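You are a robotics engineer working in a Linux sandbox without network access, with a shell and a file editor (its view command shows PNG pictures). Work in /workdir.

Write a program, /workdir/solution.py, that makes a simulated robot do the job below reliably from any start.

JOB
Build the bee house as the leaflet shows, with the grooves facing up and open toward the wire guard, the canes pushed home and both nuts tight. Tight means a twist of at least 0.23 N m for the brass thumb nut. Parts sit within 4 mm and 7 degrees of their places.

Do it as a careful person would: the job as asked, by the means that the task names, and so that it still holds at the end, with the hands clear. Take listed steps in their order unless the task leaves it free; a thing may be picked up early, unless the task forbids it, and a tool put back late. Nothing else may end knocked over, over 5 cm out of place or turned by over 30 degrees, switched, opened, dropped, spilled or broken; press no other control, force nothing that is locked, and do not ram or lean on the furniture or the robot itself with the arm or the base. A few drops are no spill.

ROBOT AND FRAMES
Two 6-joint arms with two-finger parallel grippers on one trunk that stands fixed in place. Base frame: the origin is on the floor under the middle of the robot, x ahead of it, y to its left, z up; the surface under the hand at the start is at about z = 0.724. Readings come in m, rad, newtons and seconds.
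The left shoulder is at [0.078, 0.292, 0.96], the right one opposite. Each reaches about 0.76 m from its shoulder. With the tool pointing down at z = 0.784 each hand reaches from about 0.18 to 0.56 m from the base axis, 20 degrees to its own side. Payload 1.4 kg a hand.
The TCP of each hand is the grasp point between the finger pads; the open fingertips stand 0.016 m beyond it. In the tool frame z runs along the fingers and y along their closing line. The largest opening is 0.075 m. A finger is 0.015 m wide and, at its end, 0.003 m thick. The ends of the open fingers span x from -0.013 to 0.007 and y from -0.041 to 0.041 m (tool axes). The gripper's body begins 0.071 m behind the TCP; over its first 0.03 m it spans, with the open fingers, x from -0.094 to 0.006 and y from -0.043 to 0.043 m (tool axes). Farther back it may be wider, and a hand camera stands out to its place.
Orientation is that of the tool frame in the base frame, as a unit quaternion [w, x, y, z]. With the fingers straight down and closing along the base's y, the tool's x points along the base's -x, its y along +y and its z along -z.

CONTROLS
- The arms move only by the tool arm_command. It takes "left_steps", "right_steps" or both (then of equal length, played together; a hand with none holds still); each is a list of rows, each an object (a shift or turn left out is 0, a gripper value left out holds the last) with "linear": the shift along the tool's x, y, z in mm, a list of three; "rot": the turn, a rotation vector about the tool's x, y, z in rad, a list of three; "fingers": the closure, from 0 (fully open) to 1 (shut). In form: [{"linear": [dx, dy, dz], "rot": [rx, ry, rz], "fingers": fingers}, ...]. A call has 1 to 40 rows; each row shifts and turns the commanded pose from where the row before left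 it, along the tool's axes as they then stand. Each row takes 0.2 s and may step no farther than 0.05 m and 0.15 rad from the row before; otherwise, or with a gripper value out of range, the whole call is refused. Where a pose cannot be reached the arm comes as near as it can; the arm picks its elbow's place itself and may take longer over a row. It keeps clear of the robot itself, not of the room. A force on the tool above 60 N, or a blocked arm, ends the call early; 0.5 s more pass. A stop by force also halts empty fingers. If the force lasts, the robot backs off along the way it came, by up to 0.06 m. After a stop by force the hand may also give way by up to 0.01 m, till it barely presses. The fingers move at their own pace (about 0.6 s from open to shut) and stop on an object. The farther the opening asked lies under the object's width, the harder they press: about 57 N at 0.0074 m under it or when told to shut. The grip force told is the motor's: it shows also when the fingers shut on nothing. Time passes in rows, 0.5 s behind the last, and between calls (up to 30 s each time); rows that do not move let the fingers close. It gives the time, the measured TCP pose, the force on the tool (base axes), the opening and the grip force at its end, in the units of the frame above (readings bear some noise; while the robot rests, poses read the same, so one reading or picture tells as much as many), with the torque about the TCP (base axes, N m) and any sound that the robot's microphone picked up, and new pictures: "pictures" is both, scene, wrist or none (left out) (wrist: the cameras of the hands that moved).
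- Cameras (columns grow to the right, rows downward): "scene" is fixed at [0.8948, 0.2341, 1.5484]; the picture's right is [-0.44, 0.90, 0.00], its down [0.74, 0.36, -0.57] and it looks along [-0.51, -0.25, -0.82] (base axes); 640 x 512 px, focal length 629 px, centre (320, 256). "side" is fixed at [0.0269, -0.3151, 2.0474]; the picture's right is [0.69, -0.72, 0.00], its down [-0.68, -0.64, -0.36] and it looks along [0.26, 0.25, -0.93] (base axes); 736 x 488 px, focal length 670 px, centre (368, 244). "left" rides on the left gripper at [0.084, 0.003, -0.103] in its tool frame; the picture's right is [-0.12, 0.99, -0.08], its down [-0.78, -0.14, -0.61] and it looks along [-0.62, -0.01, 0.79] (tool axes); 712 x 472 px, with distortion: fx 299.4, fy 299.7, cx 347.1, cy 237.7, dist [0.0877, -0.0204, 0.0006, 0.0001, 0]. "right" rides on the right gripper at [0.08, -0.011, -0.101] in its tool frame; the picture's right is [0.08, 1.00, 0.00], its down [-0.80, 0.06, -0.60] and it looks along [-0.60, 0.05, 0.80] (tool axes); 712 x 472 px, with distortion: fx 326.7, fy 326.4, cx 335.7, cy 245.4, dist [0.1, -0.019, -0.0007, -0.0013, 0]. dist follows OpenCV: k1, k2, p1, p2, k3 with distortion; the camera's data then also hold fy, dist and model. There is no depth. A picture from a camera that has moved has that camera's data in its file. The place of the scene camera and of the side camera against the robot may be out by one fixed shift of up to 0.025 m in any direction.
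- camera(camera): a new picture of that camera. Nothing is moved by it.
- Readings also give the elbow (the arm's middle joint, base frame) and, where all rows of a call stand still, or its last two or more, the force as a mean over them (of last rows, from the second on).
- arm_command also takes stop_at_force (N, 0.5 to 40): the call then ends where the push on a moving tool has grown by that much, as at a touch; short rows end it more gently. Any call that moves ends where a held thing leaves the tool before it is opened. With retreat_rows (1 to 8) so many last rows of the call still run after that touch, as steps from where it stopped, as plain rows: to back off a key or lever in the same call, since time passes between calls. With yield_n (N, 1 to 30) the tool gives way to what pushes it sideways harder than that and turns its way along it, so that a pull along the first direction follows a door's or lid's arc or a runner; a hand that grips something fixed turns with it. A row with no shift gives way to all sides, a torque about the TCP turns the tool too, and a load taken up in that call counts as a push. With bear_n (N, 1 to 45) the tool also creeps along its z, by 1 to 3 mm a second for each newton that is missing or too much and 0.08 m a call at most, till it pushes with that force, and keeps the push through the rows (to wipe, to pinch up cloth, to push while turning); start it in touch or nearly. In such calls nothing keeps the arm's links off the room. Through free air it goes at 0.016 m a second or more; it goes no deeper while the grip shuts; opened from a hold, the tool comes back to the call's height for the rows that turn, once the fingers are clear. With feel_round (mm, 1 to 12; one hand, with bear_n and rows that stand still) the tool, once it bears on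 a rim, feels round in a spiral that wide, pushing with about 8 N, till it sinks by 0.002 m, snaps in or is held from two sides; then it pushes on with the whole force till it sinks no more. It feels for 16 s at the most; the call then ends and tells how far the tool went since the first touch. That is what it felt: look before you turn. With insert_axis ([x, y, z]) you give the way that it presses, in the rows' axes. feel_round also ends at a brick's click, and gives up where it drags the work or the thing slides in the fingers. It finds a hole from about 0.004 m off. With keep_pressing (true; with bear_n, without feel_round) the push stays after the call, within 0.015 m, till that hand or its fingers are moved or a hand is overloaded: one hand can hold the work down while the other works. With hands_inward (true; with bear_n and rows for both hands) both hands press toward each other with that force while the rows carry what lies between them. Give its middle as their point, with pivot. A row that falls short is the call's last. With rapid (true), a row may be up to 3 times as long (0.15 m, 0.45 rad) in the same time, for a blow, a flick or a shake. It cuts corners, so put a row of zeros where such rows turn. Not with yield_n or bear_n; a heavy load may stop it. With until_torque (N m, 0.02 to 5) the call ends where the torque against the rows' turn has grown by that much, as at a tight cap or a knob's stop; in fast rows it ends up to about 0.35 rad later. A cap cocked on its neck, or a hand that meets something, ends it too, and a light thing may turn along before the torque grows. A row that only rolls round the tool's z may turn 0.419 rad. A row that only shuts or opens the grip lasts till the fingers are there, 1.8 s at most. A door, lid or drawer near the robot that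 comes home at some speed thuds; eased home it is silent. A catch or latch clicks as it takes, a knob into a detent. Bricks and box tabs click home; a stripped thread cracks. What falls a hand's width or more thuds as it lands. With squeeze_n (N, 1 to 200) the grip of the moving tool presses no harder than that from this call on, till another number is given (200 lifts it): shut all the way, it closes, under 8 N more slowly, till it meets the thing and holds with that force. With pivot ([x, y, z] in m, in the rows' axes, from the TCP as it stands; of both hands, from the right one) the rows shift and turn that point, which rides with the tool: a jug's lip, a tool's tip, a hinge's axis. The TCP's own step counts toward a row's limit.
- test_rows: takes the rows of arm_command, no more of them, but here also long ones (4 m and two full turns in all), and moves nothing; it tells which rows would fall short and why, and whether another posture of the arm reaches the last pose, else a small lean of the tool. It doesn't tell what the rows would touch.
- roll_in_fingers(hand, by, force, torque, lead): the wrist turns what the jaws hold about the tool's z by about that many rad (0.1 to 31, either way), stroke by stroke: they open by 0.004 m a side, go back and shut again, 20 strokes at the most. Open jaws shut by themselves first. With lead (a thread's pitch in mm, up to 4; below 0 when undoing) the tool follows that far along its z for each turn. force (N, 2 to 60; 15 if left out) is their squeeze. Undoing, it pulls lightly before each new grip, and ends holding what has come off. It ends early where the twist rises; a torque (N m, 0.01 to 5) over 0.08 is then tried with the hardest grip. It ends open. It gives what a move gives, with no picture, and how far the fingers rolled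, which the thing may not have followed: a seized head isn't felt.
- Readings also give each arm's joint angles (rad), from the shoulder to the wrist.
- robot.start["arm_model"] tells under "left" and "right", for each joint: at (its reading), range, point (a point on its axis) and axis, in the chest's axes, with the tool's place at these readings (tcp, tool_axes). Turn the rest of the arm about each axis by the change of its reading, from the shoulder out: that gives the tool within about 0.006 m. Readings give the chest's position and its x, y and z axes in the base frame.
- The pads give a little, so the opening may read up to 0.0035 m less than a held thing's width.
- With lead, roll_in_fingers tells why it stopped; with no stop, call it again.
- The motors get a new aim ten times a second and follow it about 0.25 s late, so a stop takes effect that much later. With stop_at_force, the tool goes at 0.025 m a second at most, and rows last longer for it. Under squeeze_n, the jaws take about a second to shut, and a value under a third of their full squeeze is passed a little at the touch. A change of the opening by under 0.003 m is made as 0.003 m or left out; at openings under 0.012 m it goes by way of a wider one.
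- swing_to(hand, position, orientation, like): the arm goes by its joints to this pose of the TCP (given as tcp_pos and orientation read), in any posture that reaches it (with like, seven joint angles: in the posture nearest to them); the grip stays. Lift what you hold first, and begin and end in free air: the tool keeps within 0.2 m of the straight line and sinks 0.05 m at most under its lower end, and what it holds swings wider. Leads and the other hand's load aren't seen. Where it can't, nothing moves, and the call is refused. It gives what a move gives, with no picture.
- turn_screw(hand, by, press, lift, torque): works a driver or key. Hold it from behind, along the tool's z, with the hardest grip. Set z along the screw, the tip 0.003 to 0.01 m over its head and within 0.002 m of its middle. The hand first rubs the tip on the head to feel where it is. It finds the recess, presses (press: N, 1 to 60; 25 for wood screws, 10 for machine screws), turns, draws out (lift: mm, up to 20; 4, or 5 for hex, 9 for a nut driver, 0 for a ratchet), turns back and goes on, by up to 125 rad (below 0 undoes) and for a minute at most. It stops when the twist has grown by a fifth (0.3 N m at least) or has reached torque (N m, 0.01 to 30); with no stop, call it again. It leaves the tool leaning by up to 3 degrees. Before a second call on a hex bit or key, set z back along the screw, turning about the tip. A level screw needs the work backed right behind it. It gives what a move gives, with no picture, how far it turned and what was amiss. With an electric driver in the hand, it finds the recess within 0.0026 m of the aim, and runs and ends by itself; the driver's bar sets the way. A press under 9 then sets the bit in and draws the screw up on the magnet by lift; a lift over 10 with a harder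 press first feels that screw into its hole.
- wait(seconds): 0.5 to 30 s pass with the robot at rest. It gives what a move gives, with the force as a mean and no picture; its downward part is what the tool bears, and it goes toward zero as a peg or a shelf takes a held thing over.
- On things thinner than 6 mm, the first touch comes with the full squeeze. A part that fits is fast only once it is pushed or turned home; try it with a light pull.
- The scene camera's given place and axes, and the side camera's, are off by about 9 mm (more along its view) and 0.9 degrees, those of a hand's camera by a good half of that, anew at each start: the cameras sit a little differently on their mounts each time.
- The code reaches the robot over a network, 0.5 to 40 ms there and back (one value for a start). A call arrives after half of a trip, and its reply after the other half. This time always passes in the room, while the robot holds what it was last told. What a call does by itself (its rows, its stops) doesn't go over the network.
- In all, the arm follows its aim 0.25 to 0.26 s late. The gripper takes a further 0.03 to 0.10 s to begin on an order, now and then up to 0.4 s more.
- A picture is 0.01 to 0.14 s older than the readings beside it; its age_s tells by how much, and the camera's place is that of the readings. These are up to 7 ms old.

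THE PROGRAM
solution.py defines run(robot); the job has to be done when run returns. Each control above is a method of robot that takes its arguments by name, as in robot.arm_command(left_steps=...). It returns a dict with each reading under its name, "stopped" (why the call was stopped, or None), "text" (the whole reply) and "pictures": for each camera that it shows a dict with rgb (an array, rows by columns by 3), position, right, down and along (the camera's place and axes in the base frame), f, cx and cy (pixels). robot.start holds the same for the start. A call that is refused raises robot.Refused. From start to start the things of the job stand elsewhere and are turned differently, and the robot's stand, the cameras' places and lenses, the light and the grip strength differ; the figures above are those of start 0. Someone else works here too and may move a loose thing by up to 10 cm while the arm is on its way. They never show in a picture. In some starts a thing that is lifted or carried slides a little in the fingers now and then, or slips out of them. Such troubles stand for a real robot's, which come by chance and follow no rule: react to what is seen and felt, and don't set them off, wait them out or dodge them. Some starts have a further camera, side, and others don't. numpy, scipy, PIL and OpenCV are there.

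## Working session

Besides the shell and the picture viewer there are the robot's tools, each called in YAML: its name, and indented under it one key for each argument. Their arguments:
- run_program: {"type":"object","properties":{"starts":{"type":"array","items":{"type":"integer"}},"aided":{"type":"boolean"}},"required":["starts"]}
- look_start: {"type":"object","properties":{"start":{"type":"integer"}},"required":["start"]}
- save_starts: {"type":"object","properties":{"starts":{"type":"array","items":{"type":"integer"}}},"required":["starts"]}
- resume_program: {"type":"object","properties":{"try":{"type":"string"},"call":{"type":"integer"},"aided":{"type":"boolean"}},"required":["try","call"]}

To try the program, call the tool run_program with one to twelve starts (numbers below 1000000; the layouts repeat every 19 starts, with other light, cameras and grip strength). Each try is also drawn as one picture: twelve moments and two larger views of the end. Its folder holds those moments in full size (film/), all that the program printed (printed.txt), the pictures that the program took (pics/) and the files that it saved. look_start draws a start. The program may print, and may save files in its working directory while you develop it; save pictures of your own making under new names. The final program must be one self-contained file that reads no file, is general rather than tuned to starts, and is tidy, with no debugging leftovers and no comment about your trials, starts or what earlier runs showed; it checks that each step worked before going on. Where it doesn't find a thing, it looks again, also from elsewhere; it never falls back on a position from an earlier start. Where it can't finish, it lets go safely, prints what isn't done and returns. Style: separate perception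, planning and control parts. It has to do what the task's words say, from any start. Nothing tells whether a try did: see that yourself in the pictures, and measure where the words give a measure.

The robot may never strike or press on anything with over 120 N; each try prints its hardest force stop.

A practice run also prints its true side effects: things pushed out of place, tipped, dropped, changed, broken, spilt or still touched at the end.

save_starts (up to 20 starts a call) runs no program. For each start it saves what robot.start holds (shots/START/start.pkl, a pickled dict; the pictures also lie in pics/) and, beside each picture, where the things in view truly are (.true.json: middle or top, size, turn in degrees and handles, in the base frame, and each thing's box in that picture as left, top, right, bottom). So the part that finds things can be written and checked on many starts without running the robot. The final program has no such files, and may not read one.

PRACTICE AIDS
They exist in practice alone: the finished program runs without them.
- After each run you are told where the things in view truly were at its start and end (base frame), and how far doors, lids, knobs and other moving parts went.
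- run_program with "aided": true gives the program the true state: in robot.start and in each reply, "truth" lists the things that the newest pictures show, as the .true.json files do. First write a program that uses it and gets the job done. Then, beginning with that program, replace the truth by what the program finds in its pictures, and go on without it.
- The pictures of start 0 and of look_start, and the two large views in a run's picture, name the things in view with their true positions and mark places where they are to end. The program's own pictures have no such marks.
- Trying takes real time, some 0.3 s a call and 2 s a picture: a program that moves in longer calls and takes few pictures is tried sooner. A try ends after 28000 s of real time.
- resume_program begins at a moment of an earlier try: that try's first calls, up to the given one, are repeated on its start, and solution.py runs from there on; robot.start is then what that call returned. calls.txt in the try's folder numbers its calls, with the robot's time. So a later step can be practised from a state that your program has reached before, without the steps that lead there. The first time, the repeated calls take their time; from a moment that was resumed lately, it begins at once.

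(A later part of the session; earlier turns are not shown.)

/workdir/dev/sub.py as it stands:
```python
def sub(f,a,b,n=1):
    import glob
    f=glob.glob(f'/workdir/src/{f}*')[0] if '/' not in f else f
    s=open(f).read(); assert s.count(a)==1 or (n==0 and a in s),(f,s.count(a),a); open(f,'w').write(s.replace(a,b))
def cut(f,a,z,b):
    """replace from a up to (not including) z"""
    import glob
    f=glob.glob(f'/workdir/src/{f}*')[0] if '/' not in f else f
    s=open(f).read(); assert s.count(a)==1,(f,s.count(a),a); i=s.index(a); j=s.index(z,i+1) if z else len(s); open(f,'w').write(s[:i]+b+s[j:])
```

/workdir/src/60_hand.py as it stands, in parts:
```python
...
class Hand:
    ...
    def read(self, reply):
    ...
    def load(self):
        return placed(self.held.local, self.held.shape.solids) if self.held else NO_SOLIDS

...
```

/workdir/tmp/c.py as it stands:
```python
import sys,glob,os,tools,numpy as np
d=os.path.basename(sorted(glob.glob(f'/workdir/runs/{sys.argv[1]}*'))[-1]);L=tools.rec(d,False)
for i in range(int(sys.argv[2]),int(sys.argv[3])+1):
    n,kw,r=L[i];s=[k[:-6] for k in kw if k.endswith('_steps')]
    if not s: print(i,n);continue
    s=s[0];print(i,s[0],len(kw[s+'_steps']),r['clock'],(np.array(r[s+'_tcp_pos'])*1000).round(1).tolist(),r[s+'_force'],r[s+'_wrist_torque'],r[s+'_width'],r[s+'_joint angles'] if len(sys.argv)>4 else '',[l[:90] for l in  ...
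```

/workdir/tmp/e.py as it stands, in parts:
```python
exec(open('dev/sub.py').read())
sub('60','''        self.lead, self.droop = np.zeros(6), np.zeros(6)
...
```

```bash
cd /workdir && sed -i 's/; sort -n tmp\/dry.txt/; sort -n tmp\/dry.txt | uniq | cut -c1-260 | tail -40/' dry; cat src/*.py > tmp/all.py; diff <(grep -n -o '.\{0,50\}\[:-[12]\].\{0,20\}' runs/044_start4/solution.py | cut -d: -f2-) <(grep -n -o '.\{0,50\}\[:-[12]\].\{0,20\}' tmp/all.py | cut -d: -f2-)
```

```text
4,8c4,8
< rames, solids.reshape(-1, 3)).reshape(frames.shape[:-2] + solids.shape)
<     return result.reshape(tools.shape[:-2]) + blindness(arm, t
< ee[free] = gaps(solids[free], self.obstacles(part)[:-2]) > 11
< s.reshape(-1, 4, 4), part.shape.solids), obstacles[:-2]).reshape(ways.shape
<  others = self.obstacles(*self.room.family(floor))[:-2]
---
> rames, solids.reshape(-1, 3)).reshape(frames.shape[:-1] + solids.shape)
>     return result.reshape(tools.shape[:-1]) + blindness(arm, t
> ee[free] = gaps(solids[free], self.obstacles(part)[:-1]) > 11
> s.reshape(-1, 4, 4), part.shape.solids), obstacles[:-1]).reshape(ways.shape
>  others = self.obstacles(*self.room.family(floor))[:-1]
```

```bash
cd /workdir && python3 - <<'E'
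exec(open('dev/sub.py').read())
sub('50','frames.shape[:-1] + solids','frames.shape[:-2] + solids')
sub('50','reshape(tools.shape[:-1]) + blind','reshape(tools.shape[:-2]) + blind')
E
./dry $(seq 0 18)
```

```text
Still running in the background as job /tmp/bash_jobs.1000/91ba2ea90a59 (pid 7262).
```

```bash
cd /workdir && sleep 120; sort -n tmp/dry.txt | cut -c1-260
```

```text
0 OK 334 52s DTr PTr PTr(7) DTl(8) DTr PTr(10) PTr DTl(inf) slide DTr(6) CBr CBr(8) CBr stroke @435,-32,1 Clx4 stroke @384,-27,-4 SWrx3 WGr LWr Rl(8) Rl Nlx2 nr31 nl30 nr31
1 OK 348 67s PTl DTr(9) DTr DTl(9) DTr PTr(9) PTl PTl(9) PTl DTr(9) DTr CBr CBr(8) CBl stroke @425,-27,4 Clx4 stroke @383,-14,0 SWrx3 WGr LWr Rr Nlx2 nl30 nr30 nl30
2 OK 335 61s PTl DTl PTr(9) PTl DTr(9) DTr PTr(9) PTl DTl(9) DTr CBr CBl(8) CBl stroke @430,-12,1 Clx4 stroke @379,-11,1 SWrx3 WGr LWr Rl Nlx2 nr30 nl30 nr30
3 OK 354 72s DTl(9) DTr PTr(9) PTl PTl(9) PTl DTr(9) DTr DTr(12) DTr PTr(12) PTl CBr CBl(8) CBl stroke @421,-29,1 Clx4 stroke @392,-13,3 SWrx3 WGr LWr Rl Nl Nl(10) nl30 nr30 nl30
4 OK 331 76s PTr DTr PTr DTr PTr DTr(9) DTr CBr CBl(8) CBr strokex2 @404,-51,0 Clx4 stroke @392,-5,1 SWrx3 WGr LWr Rr Nl Nl(15) Nr nl30 nr30 nl30
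5 OK 341 66s PTr DTr PTr DTr DTl(10) DTl PTl(9) PTl CBr CBl(9) CBl gap-1 stroke @431,-16,0 Clx4 gap-4 stroke @382,-11,0 SWrx3 WGr LWr Rl(7) Rl Nl Nl(25) Nr nr31 nl30 nr31
6 OK 312 51s PTl DTr PTl DTr DTl(7) PTr(9) PTl CBl(7) CBl(inf) slide CBl(7) stroke @413,17,3 Clx4 stroke @385,-4,3 SWrx3 WGr LWr Rl Nlx2 nr31 nl31 nr31
7 OK 346 65s DTr PTl DTr PTl(9) PTl DTl(9) DTr PTl(9) PTl CBr CBr(8) CBl stroke @415,1,3 Clx4 stroke @399,11,5 SWrx3 WGr LWr(6) Rl(7) Rl Nl Nl(10) Nl nl30 nr31 nl31
8 OK 357 75s PTr DTr(9) DTr DTl(8) DTr PTl(9) PTr DTr(9) DTr PTr(9) PTr CBr CBl(8) CBr stroke @416,-70,1 Clx4 stroke @377,-18,-2 SWrx3 WGr LWr Rr(10) Rr Nlx2 nr30 nl31 nr30
9 OK 344 94s DTr PTr DTr PTr(9) PTr DTr(11) DTr PTl(inf) slide PTr(9) PTr CBr CBl(8) CBr @426,-123,-7 Clx4 stroke @377,-135,-12 SWrx3 WGr LWr Rr Nl(7) Nr Nl(8) Nr nr30
10 OK 349 76s DTr PTr DTl(9) DTl PTr(13) PTr DTl(9) DTr PTl(15) PTl CBr CBl(8) CBr stroke @420,-32,-3 Clx4 stroke @398,-34,-1 SWrx3 WGr LWr Rl(9) Nl Nl(32) Nr nl15 nr31 nl30
11 OK 344 78s DTr PTl(9) PTr DTr PTr(9) PTr PTr(12) PTr DTl(inf) slide DTr(13) DTr CBrx2 stroke @417,-99,-12 Clx4 stroke @371,-80,-7 SWrx3 WGr LWr Rl Nl Nl(8) Nr nr31 nr30 nr31
12 OK 316 55s DTr PTr DTr PTl DTr PTr CBl(8) CBr CBl(8) CBr stroke @428,-26,0 Clx4 stroke @392,-4,0 SWrx3 WGr LWr Rl Nl Nl(6) nl31 nr30 nl31
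13 OK 303 55s PTr DTl PTl DTl PTr DTr(6) CBl CBl(8) CBr stroke @425,-36,-1 Clx4 stroke @369,-35,0 SWrx3 WGr LWr Rl Nlx2 nr31
14 OK 329 56s PTl DTr PTl(7) DTl(9) DTl PTl(9) PTl DTr(11) DTl CBl CBl(8) CBr stroke @422,-17,0 Clx4 stroke @390,-7,-1 SWrx3 WGr LWr Rl Nlx2 nr30 nl30 nr30
15 OK 342 83s DTr PTl PTr DTl(9) DTr PTr(20) slide PTr(9) DTl(inf) slide DTr(9) DTr CBl CBr(8) CBr stroke @408,-127,-8 Clx4 stroke @371,-108,-3 SWrx3 WGr LWr Rr Nl Nl(7) Nr nr30
16 OK 347 89s PTl DTl(10) DTr PTl DTl(11) PTr(10) slide PTr DTr(15) DTr CBl(9) CBl CBl(10) CBr stroke @414,-82,-5 Clx4 stroke @389,-83,-3 SWrx3 WGr LWr Rr(6) Nl Nl(7) Nr nr31
17 OK 340 67s DTr PTl(9) PTr DTr PTl(9) PTr PTr(9) PTl DTr(10) DTr CBr CBr(11) CBr stroke @424,-37,-2 Clx4 stroke @394,-20,0 SWrx3 WGr LWr Rl Nlx2 nr30 nl31 nr30
18 OK 305 50s PTr DTr PTl DTr(7) PTr DTl(9) DTr CBrx2 stroke @431,-23,-1 Clx4 stroke @379,-13,-2 SWrx3 WGr LWr Rl Nlx2 nr31 nl31 nr31
```

```bash
cd /workdir && ./mk full && cat sm
```

```text
2226 solution.py
#!/usr/bin/env python3
# compact summary of traces: sm RUNPREFIX
import sys,glob,re
for d in sorted(glob.glob(f'/workdir/runs/{sys.argv[1]}*')):
    out=[];L=open(d+'/trace.txt').read().split('\n');turns=0
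    for i,l in enumerate(L):
        w=l.split()
        if len(w)<2: continue
        if w[1]=='PLAN':
            s=[k for k,x in enumerate(w) if x in('left','right')][0];c=float(w[s+1])
            out.append(f"| {w[0]}:{''.join(x[0] for x in w[2:s]).upper()}{w[s][0]}"+(f'({c:.0f})' if c>5 else ''))
        elif w[1]=='fed':
            if w[2]=='0': out.append('f1')
            else: out[-1]='f'+str(int(w[2])+1)
        elif w[1]=='pushed': out.append('P')
        elif w[1]=='stroke': out.append(f'| {w[0]}:drag')
        elif w[1]=='slide': out.append('slide')
        elif w[1]=='nut': turns+=1
        elif w[1]=='turned' and w[2]=='True' and 'turned' not in L[i+1]: out.append(f'{w[0]}:N{turns}={w[4]}');turns=0
        elif w[1]=='SETBACK': out.append('\n   !!'+l.replace('SETBACK ',''))
        elif w[1]=='Traceback': out.append('\n'+'\n'.join(L[i:]));break
    print(d.split('/')[-1],' '.join(out))
```

run_program:
  starts: [13,4,6,10]

```text
start 13: the program ran to its end; ended at 1375 s after 573 calls; force stops 0; side effects: none; picture: runs/046_start13/film.png
truly, at the start (base frame, m): bee house floor middle [0.456, -0.051, 0.783], turned -95.0 degrees; pale nest tray middle [0.291, 0.367, 0.728], turned -160.0 degrees; pale nest tray middle [0.316, -0.26, 0.728], turned -103.0 degrees; pale nest tray middle [0.29, -0.364, 0.728], turned -24.0 degrees; dark nest tray middle [0.325, -0.048, 0.728], turned 178.0 degrees; dark nest tray middle [0.244, -0.055, 0.728], turned -170.0 degrees; dark nest tray middle [0.278, -0.152, 0.728], turned -94.0 degrees; cane block middle [0.279, 0.065, 0.732], turned -101.0 degrees; cane block middle [0.304, 0.186, 0.732], turned 174.0 degrees; bamboo cane middle [0.48, 0.381, 0.731], turned -89.0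 degrees; bamboo cane middle [0.48, 0.35, 0.731], turned -89.0 degrees; bamboo cane middle [0.48, 0.317, 0.731], turned -89.0 degrees; bamboo cane middle [0.481, 0.285, 0.731], turned -89.0 degrees; short wall middle [0.482, -0.169, 0.771], turned 1.0 degrees; long wall middle [0.482, -0.197, 0.771], turned 1.0 degrees; short wall middle [0.483, -0.225, 0.771], turned 1.0 degrees
truly, at the end (base frame, m): bee house floor middle [0.424, -0.019, 0.783], turned -113.0 degrees; pale nest tray middle [0.442, 0.011, 0.77], turned -114.0 degrees; pale nest tray middle [0.441, 0.012, 0.786], turned -113.0 degrees; pale nest tray middle [0.442, 0.011, 0.754], turned -114.0 degrees; dark nest tray middle [0.414, -0.052, 0.754], turned -114.0 degrees; dark nest tray middle [0.414, -0.052, 0.77], turned -114.0 degrees; dark nest tray middle [0.414, -0.052, 0.786], turned -114.0 degrees; cane block middle [0.414, -0.052, 0.806], turned -114.0 degrees; cane block middle [0.441, 0.012, 0.806], turned -113.0 degrees; bamboo cane middle [0.41, -0.036, 0.805], turned -114.0 degrees; bamboo cane middle [0.402, -0.06, 0.805], turned -115.0 degrees; bamboo cane middle [0.439, 0.026, 0.805], turned -114.0 degrees; bamboo cane middle [0.43, 0.003, 0.805], turned -113.0 degrees; short wall middle [0.455, 0.043, 0.777], turned -24.0 degrees; long wall middle [0.481, -0.044, 0.776], turned 67.0 degrees; short wall middle [0.428, -0.02, 0.776], turned -23.0 degrees
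The bee house is built and both nuts are tight.
real 3593 in calls 3448 calls 574

start 4: the program ran to its end; ended at 215 s after 46 calls; force stops 0; side effects: none; picture: runs/046_start4/film.png
truly, at the start (base frame, m): bee house floor middle [0.515, -0.153, 0.785], turned 69.0 degrees; pale nest tray middle [0.278, -0.396, 0.73], turned 12.0 degrees; pale nest tray middle [0.332, -0.164, 0.73], turned 64.0 degrees; pale nest tray middle [0.407, 0.264, 0.73], turned 124.0 degrees; dark nest tray middle [0.343, -0.08, 0.73], turned 90.0 degrees; dark nest tray middle [0.225, -0.514, 0.73], turned 1.0 degrees; dark nest tray middle [0.311, -0.271, 0.73], turned -76.0 degrees; cane block middle [0.384, 0.022, 0.734], turned 79.0 degrees; cane block middle [0.384, 0.117, 0.734], turned 78.0 degrees; bamboo cane middle [0.614, 0.233, 0.734], turned -103.0 degrees; bamboo cane middle [0.588, 0.208, 0.734], turned -103.0 degrees; bamboo cane middle [0.599, 0.171, 0.734], turned -103.0 degrees; bamboo cane middle [0.597, 0.139, 0.734], turned -104.0 degrees; short wall middle [0.484, -0.3, 0.773], turned -13.0 degrees; long wall middle [0.465, -0.382, 0.773], turned -13.0 degrees; short wall middle [0.471, -0.355, 0.773], turned -13.0 degrees
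truly, at the end (base frame, m): bee house floor middle [0.515, -0.153, 0.785], turned 69.0 degrees; pale nest tray middle [0.499, -0.184, 0.756], turned 69.0 degrees; pale nest tray middle [0.332, -0.164, 0.73], turned 64.0 degrees; pale nest tray middle [0.407, 0.264, 0.73], turned 124.0 degrees; dark nest tray middle [0.343, -0.08, 0.73], turned 90.0 degrees; dark nest tray middle [0.284, -0.428, 0.745], turned -9.0 degrees; dark nest tray middle [0.311, -0.271, 0.73], turned -76.0 degrees; cane block middle [0.384, 0.022, 0.734], turned 79.0 degrees; cane block middle [0.384, 0.117, 0.734], turned 78.0 degrees; bamboo cane middle [0.614, 0.233, 0.734], turned -103.0 degrees; bamboo cane middle [0.588, 0.208, 0.734], turned -103.0 degrees; bamboo cane middle [0.599, 0.171, 0.734], turned -103.0 degrees; bamboo cane middle [0.597, 0.139, 0.734], turned -104.0 degrees; short wall middle [0.484, -0.3, 0.773], turned -13.0 degrees; long wall middle [0.465, -0.382, 0.773], turned -13.0 degrees; short wall middle [0.471, -0.355, 0.773], turned -13.0 degrees
Stopped because no dark tray is to be seen. Not done: fitting a dark tray, fitting a pale tray, fitting a cane block, fitting a cane, fitting a short wall, fitting a long wall, fitting a wire guard, fitting a roof, fitting a nut, tightening the nuts.
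real 267 in calls 177 calls 47

start 6: the program ran to its end; ended at 652 s after 248 calls; force stops 0; side effects: none; picture: runs/046_start6/film.png
truly, at the start (base frame, m): bee house floor middle [0.522, 0.023, 0.778], turned -71.0 degrees; pale nest tray middle [0.371, -0.38, 0.723], turned 69.0 degrees; pale nest tray middle [0.334, -0.137, 0.723], turned -100.0 degrees; pale nest tray middle [0.373, -0.062, 0.723], turned -86.0 degrees; dark nest tray middle [0.355, 0.044, 0.723], turned 24.0 degrees; dark nest tray middle [0.33, 0.343, 0.723], turned 105.0 degrees; dark nest tray middle [0.359, -0.26, 0.723], turned -91.0 degrees; cane block middle [0.325, 0.183, 0.727], turned 106.0 degrees; cane block middle [0.632, 0.351, 0.727], turned -178.0 degrees; bamboo cane middle [0.465, 0.451, 0.727], turned -82.0 degrees; bamboo cane middle [0.47, 0.421, 0.727], turned -82.0 degrees; bamboo cane middle [0.475, 0.388, 0.727], turned -82.0 degrees; bamboo cane middle [0.49, 0.359, 0.727], turned -82.0 degrees; short wall middle [0.54, -0.093, 0.766], turned 8.0 degrees; long wall middle [0.552, -0.176, 0.766], turned -172.0 degrees; short wall middle [0.548, -0.149, 0.766], turned 8.0 degrees
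truly, at the end (base frame, m): bee house floor middle [0.431, 0.002, 0.778], turned -92.0 degrees; pale nest tray middle [0.436, 0.037, 0.781], turned -91.0 degrees; pale nest tray middle [0.435, 0.037, 0.765], turned -92.0 degrees; pale nest tray middle [0.435, 0.037, 0.749], turned -92.0 degrees; dark nest tray middle [0.433, -0.033, 0.749], turned -91.0 degrees; dark nest tray middle [0.434, -0.032, 0.781], turned -91.0 degrees; dark nest tray middle [0.433, -0.032, 0.765], turned -92.0 degrees; cane block middle [0.436, 0.037, 0.801], turned -91.0 degrees; cane block middle [0.434, -0.033, 0.801], turned -93.0 degrees; bamboo cane middle [0.429, -0.02, 0.801], turned -92.0 degrees; bamboo cane middle [0.43, 0.025, 0.801], turned -91.0 degrees; bamboo cane middle [0.43, 0.049, 0.801], turned -91.0 degrees; bamboo cane middle [0.49, 0.359, 0.727], turned -82.0 degrees; short wall middle [0.54, -0.093, 0.766], turned 8.0 degrees; long wall middle [0.552, -0.176, 0.766], turned -172.0 degrees; short wall middle [0.548, -0.149, 0.766], turned 8.0 degrees
Stopped because the grasp of the cane failed. Not done: fitting a cane, fitting a short wall, fitting a long wall, fitting a wire guard, fitting a roof, fitting a nut, tightening the nuts.
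real 1014 in calls 901 calls 249

start 10: the program ran to its end; ended at 1078 s after 390 calls; force stops 0; side effects: none; picture: runs/046_start10/film.png
truly, at the start (base frame, m): bee house floor middle [0.406, -0.04, 0.781], turned -87.0 degrees; pale nest tray middle [0.319, -0.33, 0.726], turned -87.0 degrees; pale nest tray middle [0.262, -0.236, 0.726], turned -81.0 degrees; pale nest tray middle [0.206, 0.086, 0.726], turned -88.0 degrees; dark nest tray middle [0.26, 0.164, 0.726], turned -75.0 degrees; dark nest tray middle [0.278, -0.486, 0.726], turned -153.0 degrees; dark nest tray middle [0.259, 0.244, 0.726], turned -85.0 degrees; cane block middle [0.241, -0.018, 0.73], turned -57.0 degrees; cane block middle [0.265, -0.119, 0.73], turned -31.0 degrees; bamboo cane middle [0.393, 0.375, 0.73], turned -83.0 degrees; bamboo cane middle [0.396, 0.345, 0.73], turned -83.0 degrees; bamboo cane middle [0.4, 0.312, 0.73], turned -83.0 degrees; bamboo cane middle [0.411, 0.281, 0.73], turned -85.0 degrees; short wall middle [0.451, -0.171, 0.769], turned 7.0 degrees; long wall middle [0.454, -0.199, 0.769], turned 7.0 degrees; short wall middle [0.457, -0.226, 0.769], turned 7.0 degrees
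truly, at the end (base frame, m): bee house floor middle [0.403, -0.038, 0.781], turned -91.0 degrees; pale nest tray middle [0.407, -0.004, 0.752], turned -90.0 degrees; pale nest tray middle [0.406, -0.003, 0.784], turned -90.0 degrees; pale nest tray middle [0.407, -0.003, 0.768], turned -91.0 degrees; dark nest tray middle [0.405, -0.073, 0.768], turned -90.0 degrees; dark nest tray middle [0.407, -0.072, 0.752], turned -90.0 degrees; dark nest tray middle [0.405, -0.072, 0.784], turned -90.0 degrees; cane block middle [0.407, -0.003, 0.804], turned -90.0 degrees; cane block middle [0.405, -0.072, 0.804], turned -90.0 degrees; bamboo cane middle [0.399, -0.059, 0.804], turned -90.0 degrees; bamboo cane middle [0.401, -0.015, 0.804], turned -90.0 degrees; bamboo cane middle [0.401, 0.009, 0.804], turned -90.0 degrees; bamboo cane middle [0.399, -0.085, 0.804], turned -90.0 degrees; short wall middle [0.407, -0.038, 0.775], turned -1.0 degrees; long wall middle [0.464, -0.038, 0.775], turned 89.0 degrees; short wall middle [0.407, 0.031, 0.775], turned -1.0 degrees
Stopped because a long wall is missing. Not done: fitting a long wall, fitting a roof, fitting a nut, tightening the nuts.
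real 1918 in calls 1748 calls 391
```

```bash
cd /workdir && ./sm 046
```

```text
046_start10 | 8:DTr f1 f1 | 20:PTr f1 f1 | 32:DTl(12) 
   !!35 the dark tray has been moved | 35:DTl(10) | 44:DTl f2 f1 | 60:PTl(13) | 68:PTr f1 f1 | 81:DTl(12) | 89:DTr f1 f1 | 102:PTr(14) | 110:PTr f1 f1 | 122:CBr f1 f1 | 134:CBl(8) | 143:CBr f1 f1 | 156:drag | 162:drag | 168:drag 
   !!176 the floor has been moved | 176:drag | 182:drag | 188:drag 
   !!196 the floor has been moved | 196:drag | 203:drag | 210:drag | 217:drag | 224:drag | 230:Cl f1 P | 245:Cl f1 P | 260:Cl f1 P | 275:Cl f1 P | 290:SWr f1 | 301:SWr f1 | 312:SWr f1 | 323:WGr f1 P P P | 343:LWr(5) f1 P P P 
   !!363 the long wall does not go home | 363:LWr(7) 
   !!368 the grasp of the long wall failed | 368:LWr(8) 
   !!388 no long wall is to be seen 
   !!388 a long wall is missing 
   !!388 a long wall is missing 
   !!388 a long wall is missing 
   !!388 a long wall is missing 
   !!388 a long wall is missing
046_start13 | 8:PTr f1 f1 | 20:DTl f1 f1 | 33:PTl f1 f1 | 45:DTl f1 f1 | 57:PTr f1 f1 | 70:DTr(6) f1 f1 | 82:CBl f1 f1 | 95:CBr 
   !!97 the cane block lies the other way round | 97:CBr(8) | 105:CBr f1 f1 | 117:drag | 123:drag | 129:Cl f1 P | 143:Cl f1 P | 156:Cl f1 P | 170:Cl f1 P | 185:drag | 191:drag | 197:drag | 204:SWr f1 | 216:SWr f1 | 227:SWr f1 | 238:WGr f1 | 249:LWr(6) f1 | 260:Rl f3 | 283:Nl f4 | 308:Nl f2 
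   !!377 the left hand was held up 414:N17=-0.02 422:N1=-0.10 430:N1=-0.01 438:N1=-0.04 446:N1=-0.07 454:N1=-0.06 462:N1=-0.05 470:N1=-0.04 478:N1=0.16 485:N1=0.42 
   !!488 the left hand was held up 493:N1=0.38 551:N9=-0.01 560:N1=0.37 569:N1=0.45
046_start4 | 8:PTr f1 f1 | 20:DTr 
   !!25 the right hand was held up
046_start6 | 8:PTl f1 f1 | 21:DTr f1 f1 | 34:DTr f1 f1 | 46:PTl f1 f1 | 59:DTl(8) f1 f1 | 71:PTr(9) | 80:PTl f1 f1 | 93:CBl(8) 
   !!95 the bores of the cane block are not to be seen | 95:CBl(9) | 103:CBl f2 f1 | 119:CBl(inf) slide | 124:CBl(10) | 133:CBr 
   !!138 the right hand was held up | 139:CBr f1 f1 | 151:drag | 158:drag | 165:Cl f1 P | 179:Cl f1 P | 192:Cl f1 P | 206:Cl 
   !!211 the grasp of the cane failed | 211:Cl 
   !!216 the grasp of the cane failed | 216:Cl 
   !!221 the grasp of the cane failed | 221:Cl 
   !!226 the grasp of the cane failed | 226:Cl 
   !!231 the grasp of the cane failed | 231:Cl 
   !!236 the grasp of the cane failed | 236:Cl 
   !!241 the grasp of the cane failed | 241:Cl 
   !!246 the grasp of the cane failed
```

View /workdir/runs/046_start13/film.png

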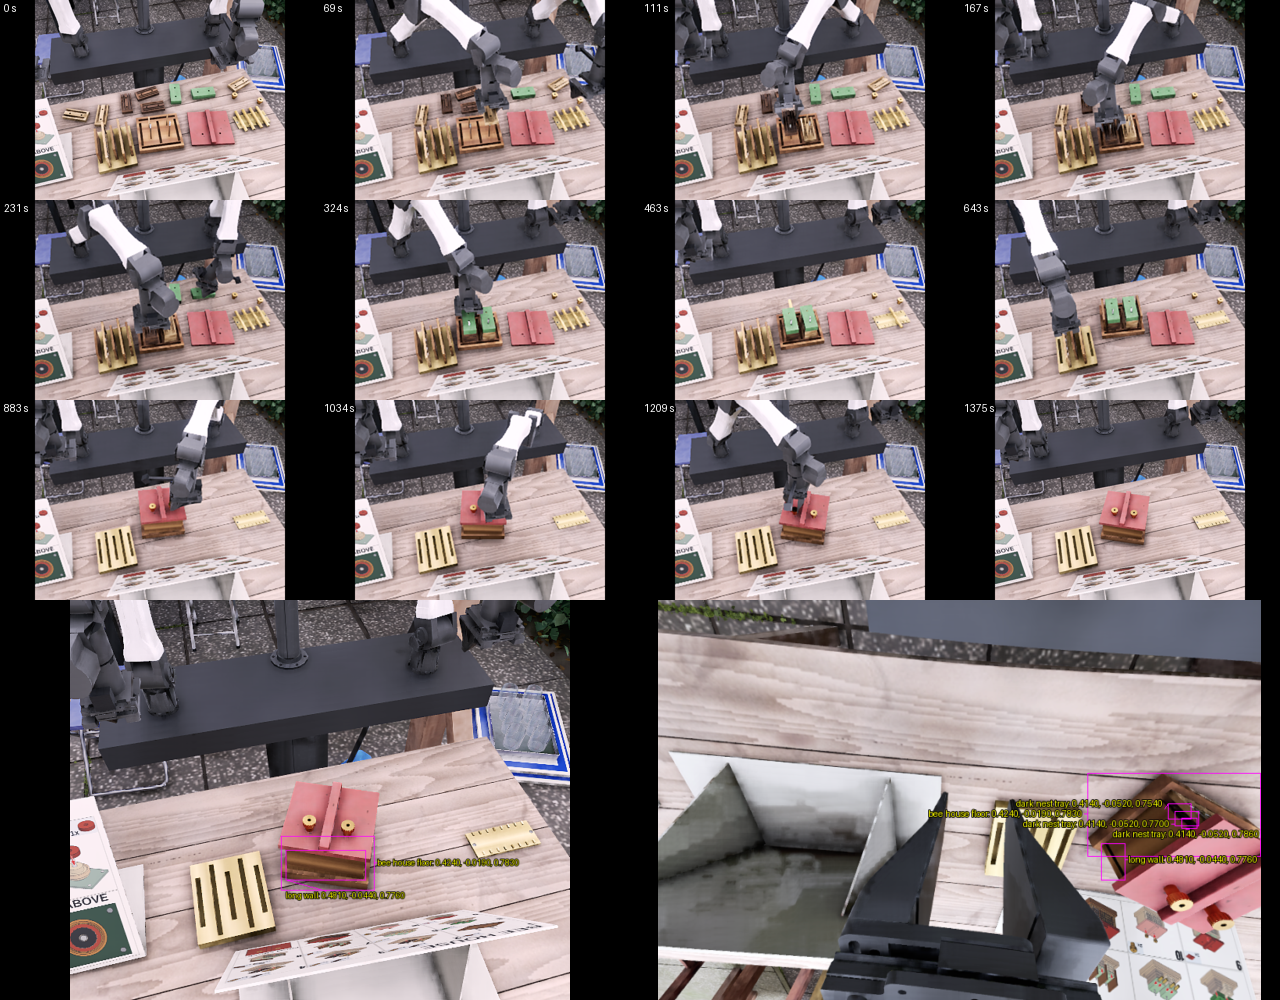

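```bash
cd /workdir && sed -i 's/l\[:90\]/l[:200]/' tmp/c.py; ./tr 046_start4 | awk '$1>=20' | cut -c1-170 | head -40; ./py tmp/c.py 046_start4 21 26 | cut -c1-300;  ./py tmp/c.py 046_start6 136 139 | cut -c1-300; ./py tmp/c.py 046_start13 377 377 | cut -c1-300;  ./py tmp/c.py 046_start13 488 488 | cut -c1-300
```

```text
20     look r [-0.18 0.30 -0.06] *flor:0.91/619 *paay:0.88/204 wird:0.73/178 roof:0.87/254 shll:0.76/123
20    placed 0.88 [0.37 0.28 -0.08 0.25 -0.10 -0.06]
20 PLAN dark tray right 1.90 [237.8 -516.4 91.1] [22.5 180.0 30.0]
21     trim r [-0.33 0.89 -1.3] [0.27 0.32 0.06]
21     look r [-0.64 1.3 0.74] *daay:0.76/305 lend:0.90/80
22    at grip [0.87 -0.88 -1.4]
23    width 44.40
25 SETBACK the right hand was held up
26     trim r [-1.3 1.5 -0.90] [-0.37 0.02 -0.17]
26     look r [-0.54 0.48 0.27] daay:0.88/318 shll:0.85/107 wack:0.90/91 loll:0.89/74 lend:0.93/78
26 detect dark tray 0 []
27     trim r [-0.35 -0.42 0.14] [-0.14 -0.23 -0.24]
27     look r [-0.30 0.37 0.55] daay:0.93/318 flor:0.85/523 paay:0.87/164 paay:0.80/165 wird:0.81/87
27 detect dark tray 0 []
28     trim r [0.76 -0.97 -0.71] [-0.25 0.07 -0.08]
28     look r [0.64 0.16 -0.38] daay:0.89/279 loll:0.84/116 paay:0.48/147 shll:0.81/94 wird:0.76/123
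28 detect dark tray 0 []
30     trim r [-1.4 -1.5 0.98] [-0.36 0.17 0.38]
30     look r [-0.56 0.47 -0.30] lend:0.93/86
30 detect dark tray 0 []
31     trim r [0.91 -0.81 0.42] [-0.25 -0.02 0.24]
31     look r [-0.38 -0.11 0.77] flor:0.80/374 daay:0.65/212 wack:0.86/105 wird:0.85/102 loll:0.78/84
31 detect dark tray 0 []
32     trim r [-1.1 1.5 -2.2] [-0.39 0.07 0.18]
32     look r [0.60 -0.66 0.47] daay:0.92/332 flor:0.88/368 paay:0.83/173 wird:0.66/88 paay:0.84/152
32 detect dark tray 0 []
33     trim r [-0.09 -1.2 0.01] [0.20 0.04 0.12]
33     look r [-0.08 0.09 0.52] flor:0.89/649 wird:0.75/170 paay:0.84/187 shll:0.80/98 shll:0.69/80
33 detect dark tray 0 []
34     trim r [0.29 0.01 1.1] [0.31 -0.12 -0.08]
34     look r [0.43 -0.40 0.66] daay:0.90/330 paay:0.83/128 cack:0.91/129 paay:0.85/203 cack:0.89/116
34 detect dark tray 0 []
35     trim r [-0.29 -1.1 -1.0] [0.16 0.14 -0.20]
35     look r [0.21 0.46 -0.03] wird:0.79/74 loll:0.89/75 shll:0.87/59 shll:0.87/44 shll:0.70/17
35 detect dark tray 0 []
36     trim r [0.90 0.34 -0.64] [-0.43 -0.17 -0.13]
36     look r [-0.04 -0.64 -0.29] flor:0.85/538 daay:0.93/322 roof:0.92/359 daay:0.89/319 paay:0.88/236
36 detect dark tray 0 []
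37     trim r [1.5 -2.4 1.6] [0.03 0.00 0.30]
37     look r [0.14 1.1 -0.02] flor:0.90/336 wird:0.80/151 shll:0.76/111 paay:0.91/103 loll:0.85/122
21 r 19 85.4 [228.4, -484.5, 778.3] [0.1, 0.4, 0.3] [0.02, 0.02, -0.05] 0.0582  []
22 r 6 87.3 [228.8, -485.5, 737.9] [-0.4, 0.3, 0.4] [0.0, 0.01, 0.02] 0.0582  []
23 r 1 88.8 [228.6, -486.0, 737.4] [-1.0, 0.7, 0.8] [-0.1, 0.02, -0.01] 0.0444  []
24 r 5 90.3 [229.6, -486.1, 774.0] [0.4, 0.3, -1.1] [0.0, -0.02, -0.05] 0.0444  []
25 r 21 92.2 [260.5, -437.9, 848.6] [-1.8, 0.3, -0.6] [0.03, -0.04, 0.0] 0.0  ['stopped in row 6 (right hand): the held thing left the tool; the commanded pose is now the measured one']
26 r 39 101.0 [269.7, -419.4, 894.3] [0.1, -1.1, 0.5] [0.01, 0.0, -0.01] 0.075  []
136 r 6 381.3 [293.2, 10.5, 734.2] [0.1, 0.4, 0.6] [0.01, 0.01, 0.02] 0.058  []
137 r 1 382.7 [293.1, 10.5, 734.1] [-0.6, 0.2, 0.7] [-0.02, -0.04, -0.01] 0.0441  []
138 r 5 384.4 [294.6, 11.0, 770.0] [0.0, -0.1, -0.9] [-0.06, 0.0, -0.01] 0.0  ['stopped in row 5 (right hand): the held thing left the tool; the commanded pose is now the measured one']
139 l 21 389.4 [248.1, 235.1, 891.0] [1.6, 0.7, 0.0] [0.05, 0.01, 0.06] 0.075  []
377 l 13 959.8 [458.9, -14.7, 859.1] [-1.3, 1.5, 0.0] [-0.03, -0.01, 0.02] 0.004  ['stopped in row 13 (left hand): the held thing left the tool; the commanded pose is now the measured one']
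488 l 7 1144.7 [474.4, -9.1, 872.9] [-4.4, 2.5, -2.0] [-0.26, -0.51, 0.03] 0.0346  ['left hand out of reach, approached as far as the arm can: row 4 (row 4: joint 4 at its end (1 is at the shoulder); short by 0.011 m and 0.0 rad)']
```

```bash
cd /workdir && ./tr 046_start6 | grep -E 'detect cane |PLAN cane l'| head -8; ./tr 046_start6 | awk '$1>=206 && $1<=216' | cut -c1-170; ./tr 046_start10 | awk '$1>=156 && $1<=230' | grep -v -E 'trim|width' | cut -c1-150 | head -48
```

```text
8 detect cane block 2 [0.89 0.86]
8 detect cane 4 [0.87 0.85 0.85 0.83]
139 detect cane block 1 [0.87]
165 PLAN cane left 0.87 [475.3 396.4 9.6] [-43.6 -0.00 10.0]
179 PLAN cane left 1.03 [470.0 429.5 9.1] [-43.6 -0.00 10.0]
192 PLAN cane left 0.87 [465.2 459.4 9.2] [-45.1 -0.00 20.0]
206 PLAN cane left 1.16 [491.1 367.2 8.8] [-45.1 -0.00 20.0]
211 PLAN cane left 1.26 [491.3 367.2 9.0] [-45.1 -0.00 20.0]
206     look r [0.71 -1.1 0.06] *flor:0.81/179 *cane:0.44/26 cack:0.84/139 cack:0.81/101 daay:0.22/27
206    placed 0.44 [1.0 -0.02 0.04 -0.05 0.40 0.00]
206 PLAN cane left 1.16 [491.1 367.2 8.8] [-45.1 -0.00 20.0]
207     trim l [-1.7 1.4 0.36] [0.19 0.23 -0.19]
207     look l [-0.67 -1.2 0.04] *cane:0.83/84 roof:0.80/323 nuut:0.78/63
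208    at grip [3.6 0.10 0.55]
209    width 18.30
211 SETBACK the grasp of the cane failed
211 PLAN cane left 1.26 [491.3 367.2 9.0] [-45.1 -0.00 20.0]
212     trim l [0.01 -0.98 0.22] [-0.03 -0.06 0.17]
212     look l [-0.91 0.81 -0.13] *cane:0.81/84 roof:0.79/319 nuut:0.76/64
213    at grip [1.1 -0.69 0.13]
214    width 18.70
216 SETBACK the grasp of the cane failed
216 PLAN cane left 1.41 [491.4 367.0 9.1] [-43.6 -0.00 10.0]
156     look r [-0.45 0.88 -0.69] *flor:0.91/151 *cack:0.92/132 roof:0.91/322 cack:0.89/130 shll:0.81/123
156    placed 0.92 [-0.08 -0.07 0.32 -0.26 -0.22 -0.06]
156 floor path 0.73 [402.6 -38.2 3.5 402.0 -39.9 14.2 402.0 -39.9 14.2 422.1 -26.2 0.00] 12.34
156 stroke right [-39.1 34.5 76.9 -0.00 20.0 0.00] 36
157     look r [0.07 0.22 0.02] *flor:0.91/282 roof:0.88/353 cack:0.89/119 cack:0.77/87 shll:0.81/119
158    at grip [-0.42 0.63 -1.1]
160    dragged [-7.1 -4.0 3.4] [387.2 -38.9 723.4 1.7 -5.4 -2.4]
162     look r [0.38 0.03 -0.51] *flor:0.89/121 roof:0.88/317 cack:0.91/131 cack:0.86/129 shll:0.80/123
162    floor [390.9 -33.8 722.4 1.8 -0.02 -0.06]
162 floor path 0.78 [390.9 -33.8 1.8 386.4 -39.3 0.16 386.4 -39.3 0.16 421.6 -37.7 -1.6] 16.00
162 stroke right [-39.1 34.5 76.9 -0.00 20.0 0.00] 36
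163     look r [0.98 -0.49 -0.06] *flor:0.90/256 roof:0.87/361 cack:0.87/122 cack:0.79/103 shll:0.81/121
164    at grip [0.21 -0.07 -0.35]
166    dragged [-6.8 -0.70 4.6] [392.0 -37.9 726.2 0.48 -4.6 -0.96]
168     look r [0.79 0.08 -0.48] *flor:0.90/135 roof:0.87/282 cack:0.91/132 cack:0.89/128 shll:0.82/123
168    floor [390.6 -33.8 722.5 1.8 0.07 -0.05]
168 floor path 0.93 [390.6 -33.8 1.8 385.2 -35.7 -4.7 385.2 -35.7 -1.7 425.3 -34.4 -1.7] 16.00
168 stroke right [-37.6 -34.5 76.7 -0.00 10.0 0.00] 36
169     look r [0.48 -0.19 -0.14] *flor:0.91/305 cack:0.89/129 wird:0.72/164 cack:0.86/87 loll:0.73/103
170    at grip [-0.23 -0.36 0.32]
172    dragged [-5.8 -0.30 2.8] [388.7 -37.9 724.8 -0.71 -5.8 -1.00]
174     look r [0.12 0.60 -0.65] *flor:0.42/270 cack:0.36/132 wird:0.81/179 loll:0.78/122 roof:0.84/198
175     look r [0.96 -0.61 -0.34] roof:0.89/294 loll:0.76/133 shll:0.84/122 wack:0.82/118 wird:0.76/108
175 detect floor 0 []
176     look r [-0.44 1.5 0.28] roof:0.88/93 shll:0.79/49 wack:0.77/60 loll:0.58/36
176 detect floor 1 [0.69]
176 SETBACK the floor has been moved
176 floor path 0.99 [388.9 -35.3 -0.20 384.2 -31.9 5.0 384.2 -31.9 -0.01 422.0 -25.1 -0.01] 10.66
176 stroke right [-39.1 -34.5 76.9 -0.00 20.0 0.00] 36
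177     look r [0.98 -0.74 0.06] *flor:0.91/283 cack:0.86/122 cack:0.83/92 wird:0.74/149 loll:0.78/105
178    at grip [0.42 1.0 -0.27]
180    dragged [-6.4 -3.9 4.2] [385.7 -41.2 718.6 0.67 -6.0 -2.6]
182     look r [0.80 -0.05 -0.42] *flor:0.90/163 cack:0.88/129 cack:0.89/125 wird:0.76/175 loll:0.78/131
182    floor [390.7 -35.3 722.7 0.96 -0.05 -0.07]
182 floor path 1.03 [390.7 -35.3 0.96 385.2 -29.7 -2.5 385.2 -29.7 -0.35 422.9 -27.5 -0.35] 11.76
182 stroke right [-37.6 -34.5 76.7 -0.00 10.0 0.00] 36
183     look r [0.37 -0.56 -0.17] *flor:0.90/306 cack:0.86/128 wird:0.74/168 cack:0.88/86 roof:0.88/170
184    at grip [0.38 0.20 -0.22]
186    dragged [-6.2 -3.8 2.5] [388.0 -41.8 721.3 0.58 -5.9 -2.4]
188     look r [0.44 -0.51 -0.30] *flor:0.92/224 cack:0.91/131 wird:0.78/181 roof:0.87/223 cack:0.89/117
188    floor [390.9 -36.7 722.6 1.4 -0.07 -0.01]
188 floor path 1.13 [390.9 -36.7 1.4 376.1 -51.2 2.5 376.1 -51.2 2.5 422.2 -29.3 -0.92] 13.80
188 stroke left [-37.6 34.5 76.7 -0.00 10.0 0.00] 36
190     look l [2.8 -0.54 -0.78] *flor:0.91/294 roof:0.89/345 cack:0.90/131 cack:0.82/86 loll:0.80/118
191    at grip [0.88 -1.1 -0.73]
193    dragged [-5.8 0.30 1.6] [394.2 -26.7 723.6 -1.8 -4.1 1.2]
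195     look l [1.00 -0.99 -1.1] *flor:0.44/279 roof:0.90/308 cack:0.39/128 cack:0.38/113 loll:0.87/133
196     look r [1.0 0.58 0.51] wird:0.86/143 roof:0.42/184 loll:0.83/113 shll:0.83/88 shll:0.77/99
```

```bash
cd /workdir && cat > tmp/s.py <<'E'
import glob,os,pickle,numpy as np
tot=0
for d in sorted(glob.glob('runs/*/rec.pkl')):
    L=pickle.load(open(d,'rb'));picks=0;ev=[]
    for i,(n,kw,r) in enumerate(L):
        for s in ('left','right'):
            rows=kw.get(s+'_steps',[])
            if rows and any(x.get('fingers')==1 for x in rows) and r[s+'_width']>.004 and 'squeeze_n' not in kw: picks+=1
        if 'left the tool' in str(r.get('stopped')): ev.append((i,picks,r['clock']))
    tot+=picks
    if picks: print(d.split('/')[1],picks,ev,end=' | ')
print(tot)
E
./py tmp/s.py; ./ov 046_start4 0.45 o0026_r o0027_r; cp tmp/a.png tmp/b.png; ./ov 046_start6 0.45 o0207_l o0139_l; python3 -c "
import cv2,numpy as np
a=cv2.imread('tmp/a.png');b=cv2.imread('tmp/b.png');cv2.imwrite('tmp/a.png',np.vstack([b,a]))"
```

```text
016_start0 1 [] | 019_start1 4 [] | 020_start1 13 [] | 021_start1 2 [] | 022_start1 1 [] | 024_start1 1 [] | 025_start1 3 [] | 027_start1 2 [] | 028_start1 8 [] | 029_start1 5 [] | 030_start1 3 [] | 031_start1 2 [] | 034_start1 8 [] | 037_start1 1 [] | 042_start1 1 [] | 043_start0 2 [] | 043_start2 11 [] | 043_start3 24 [] | 043_start5 13 [] | 044_start11 10 [] | 044_start2 16 [] | 044_start4 13 [] | 044_start5 5 [] | 046_start10 33 [] | 046_start13 26 [(377, 26, 959.8)] | 046_start4 2 [(25, 2, 92.2)] | 046_start6 25 [(138, 11, 384.4)] | 235
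```

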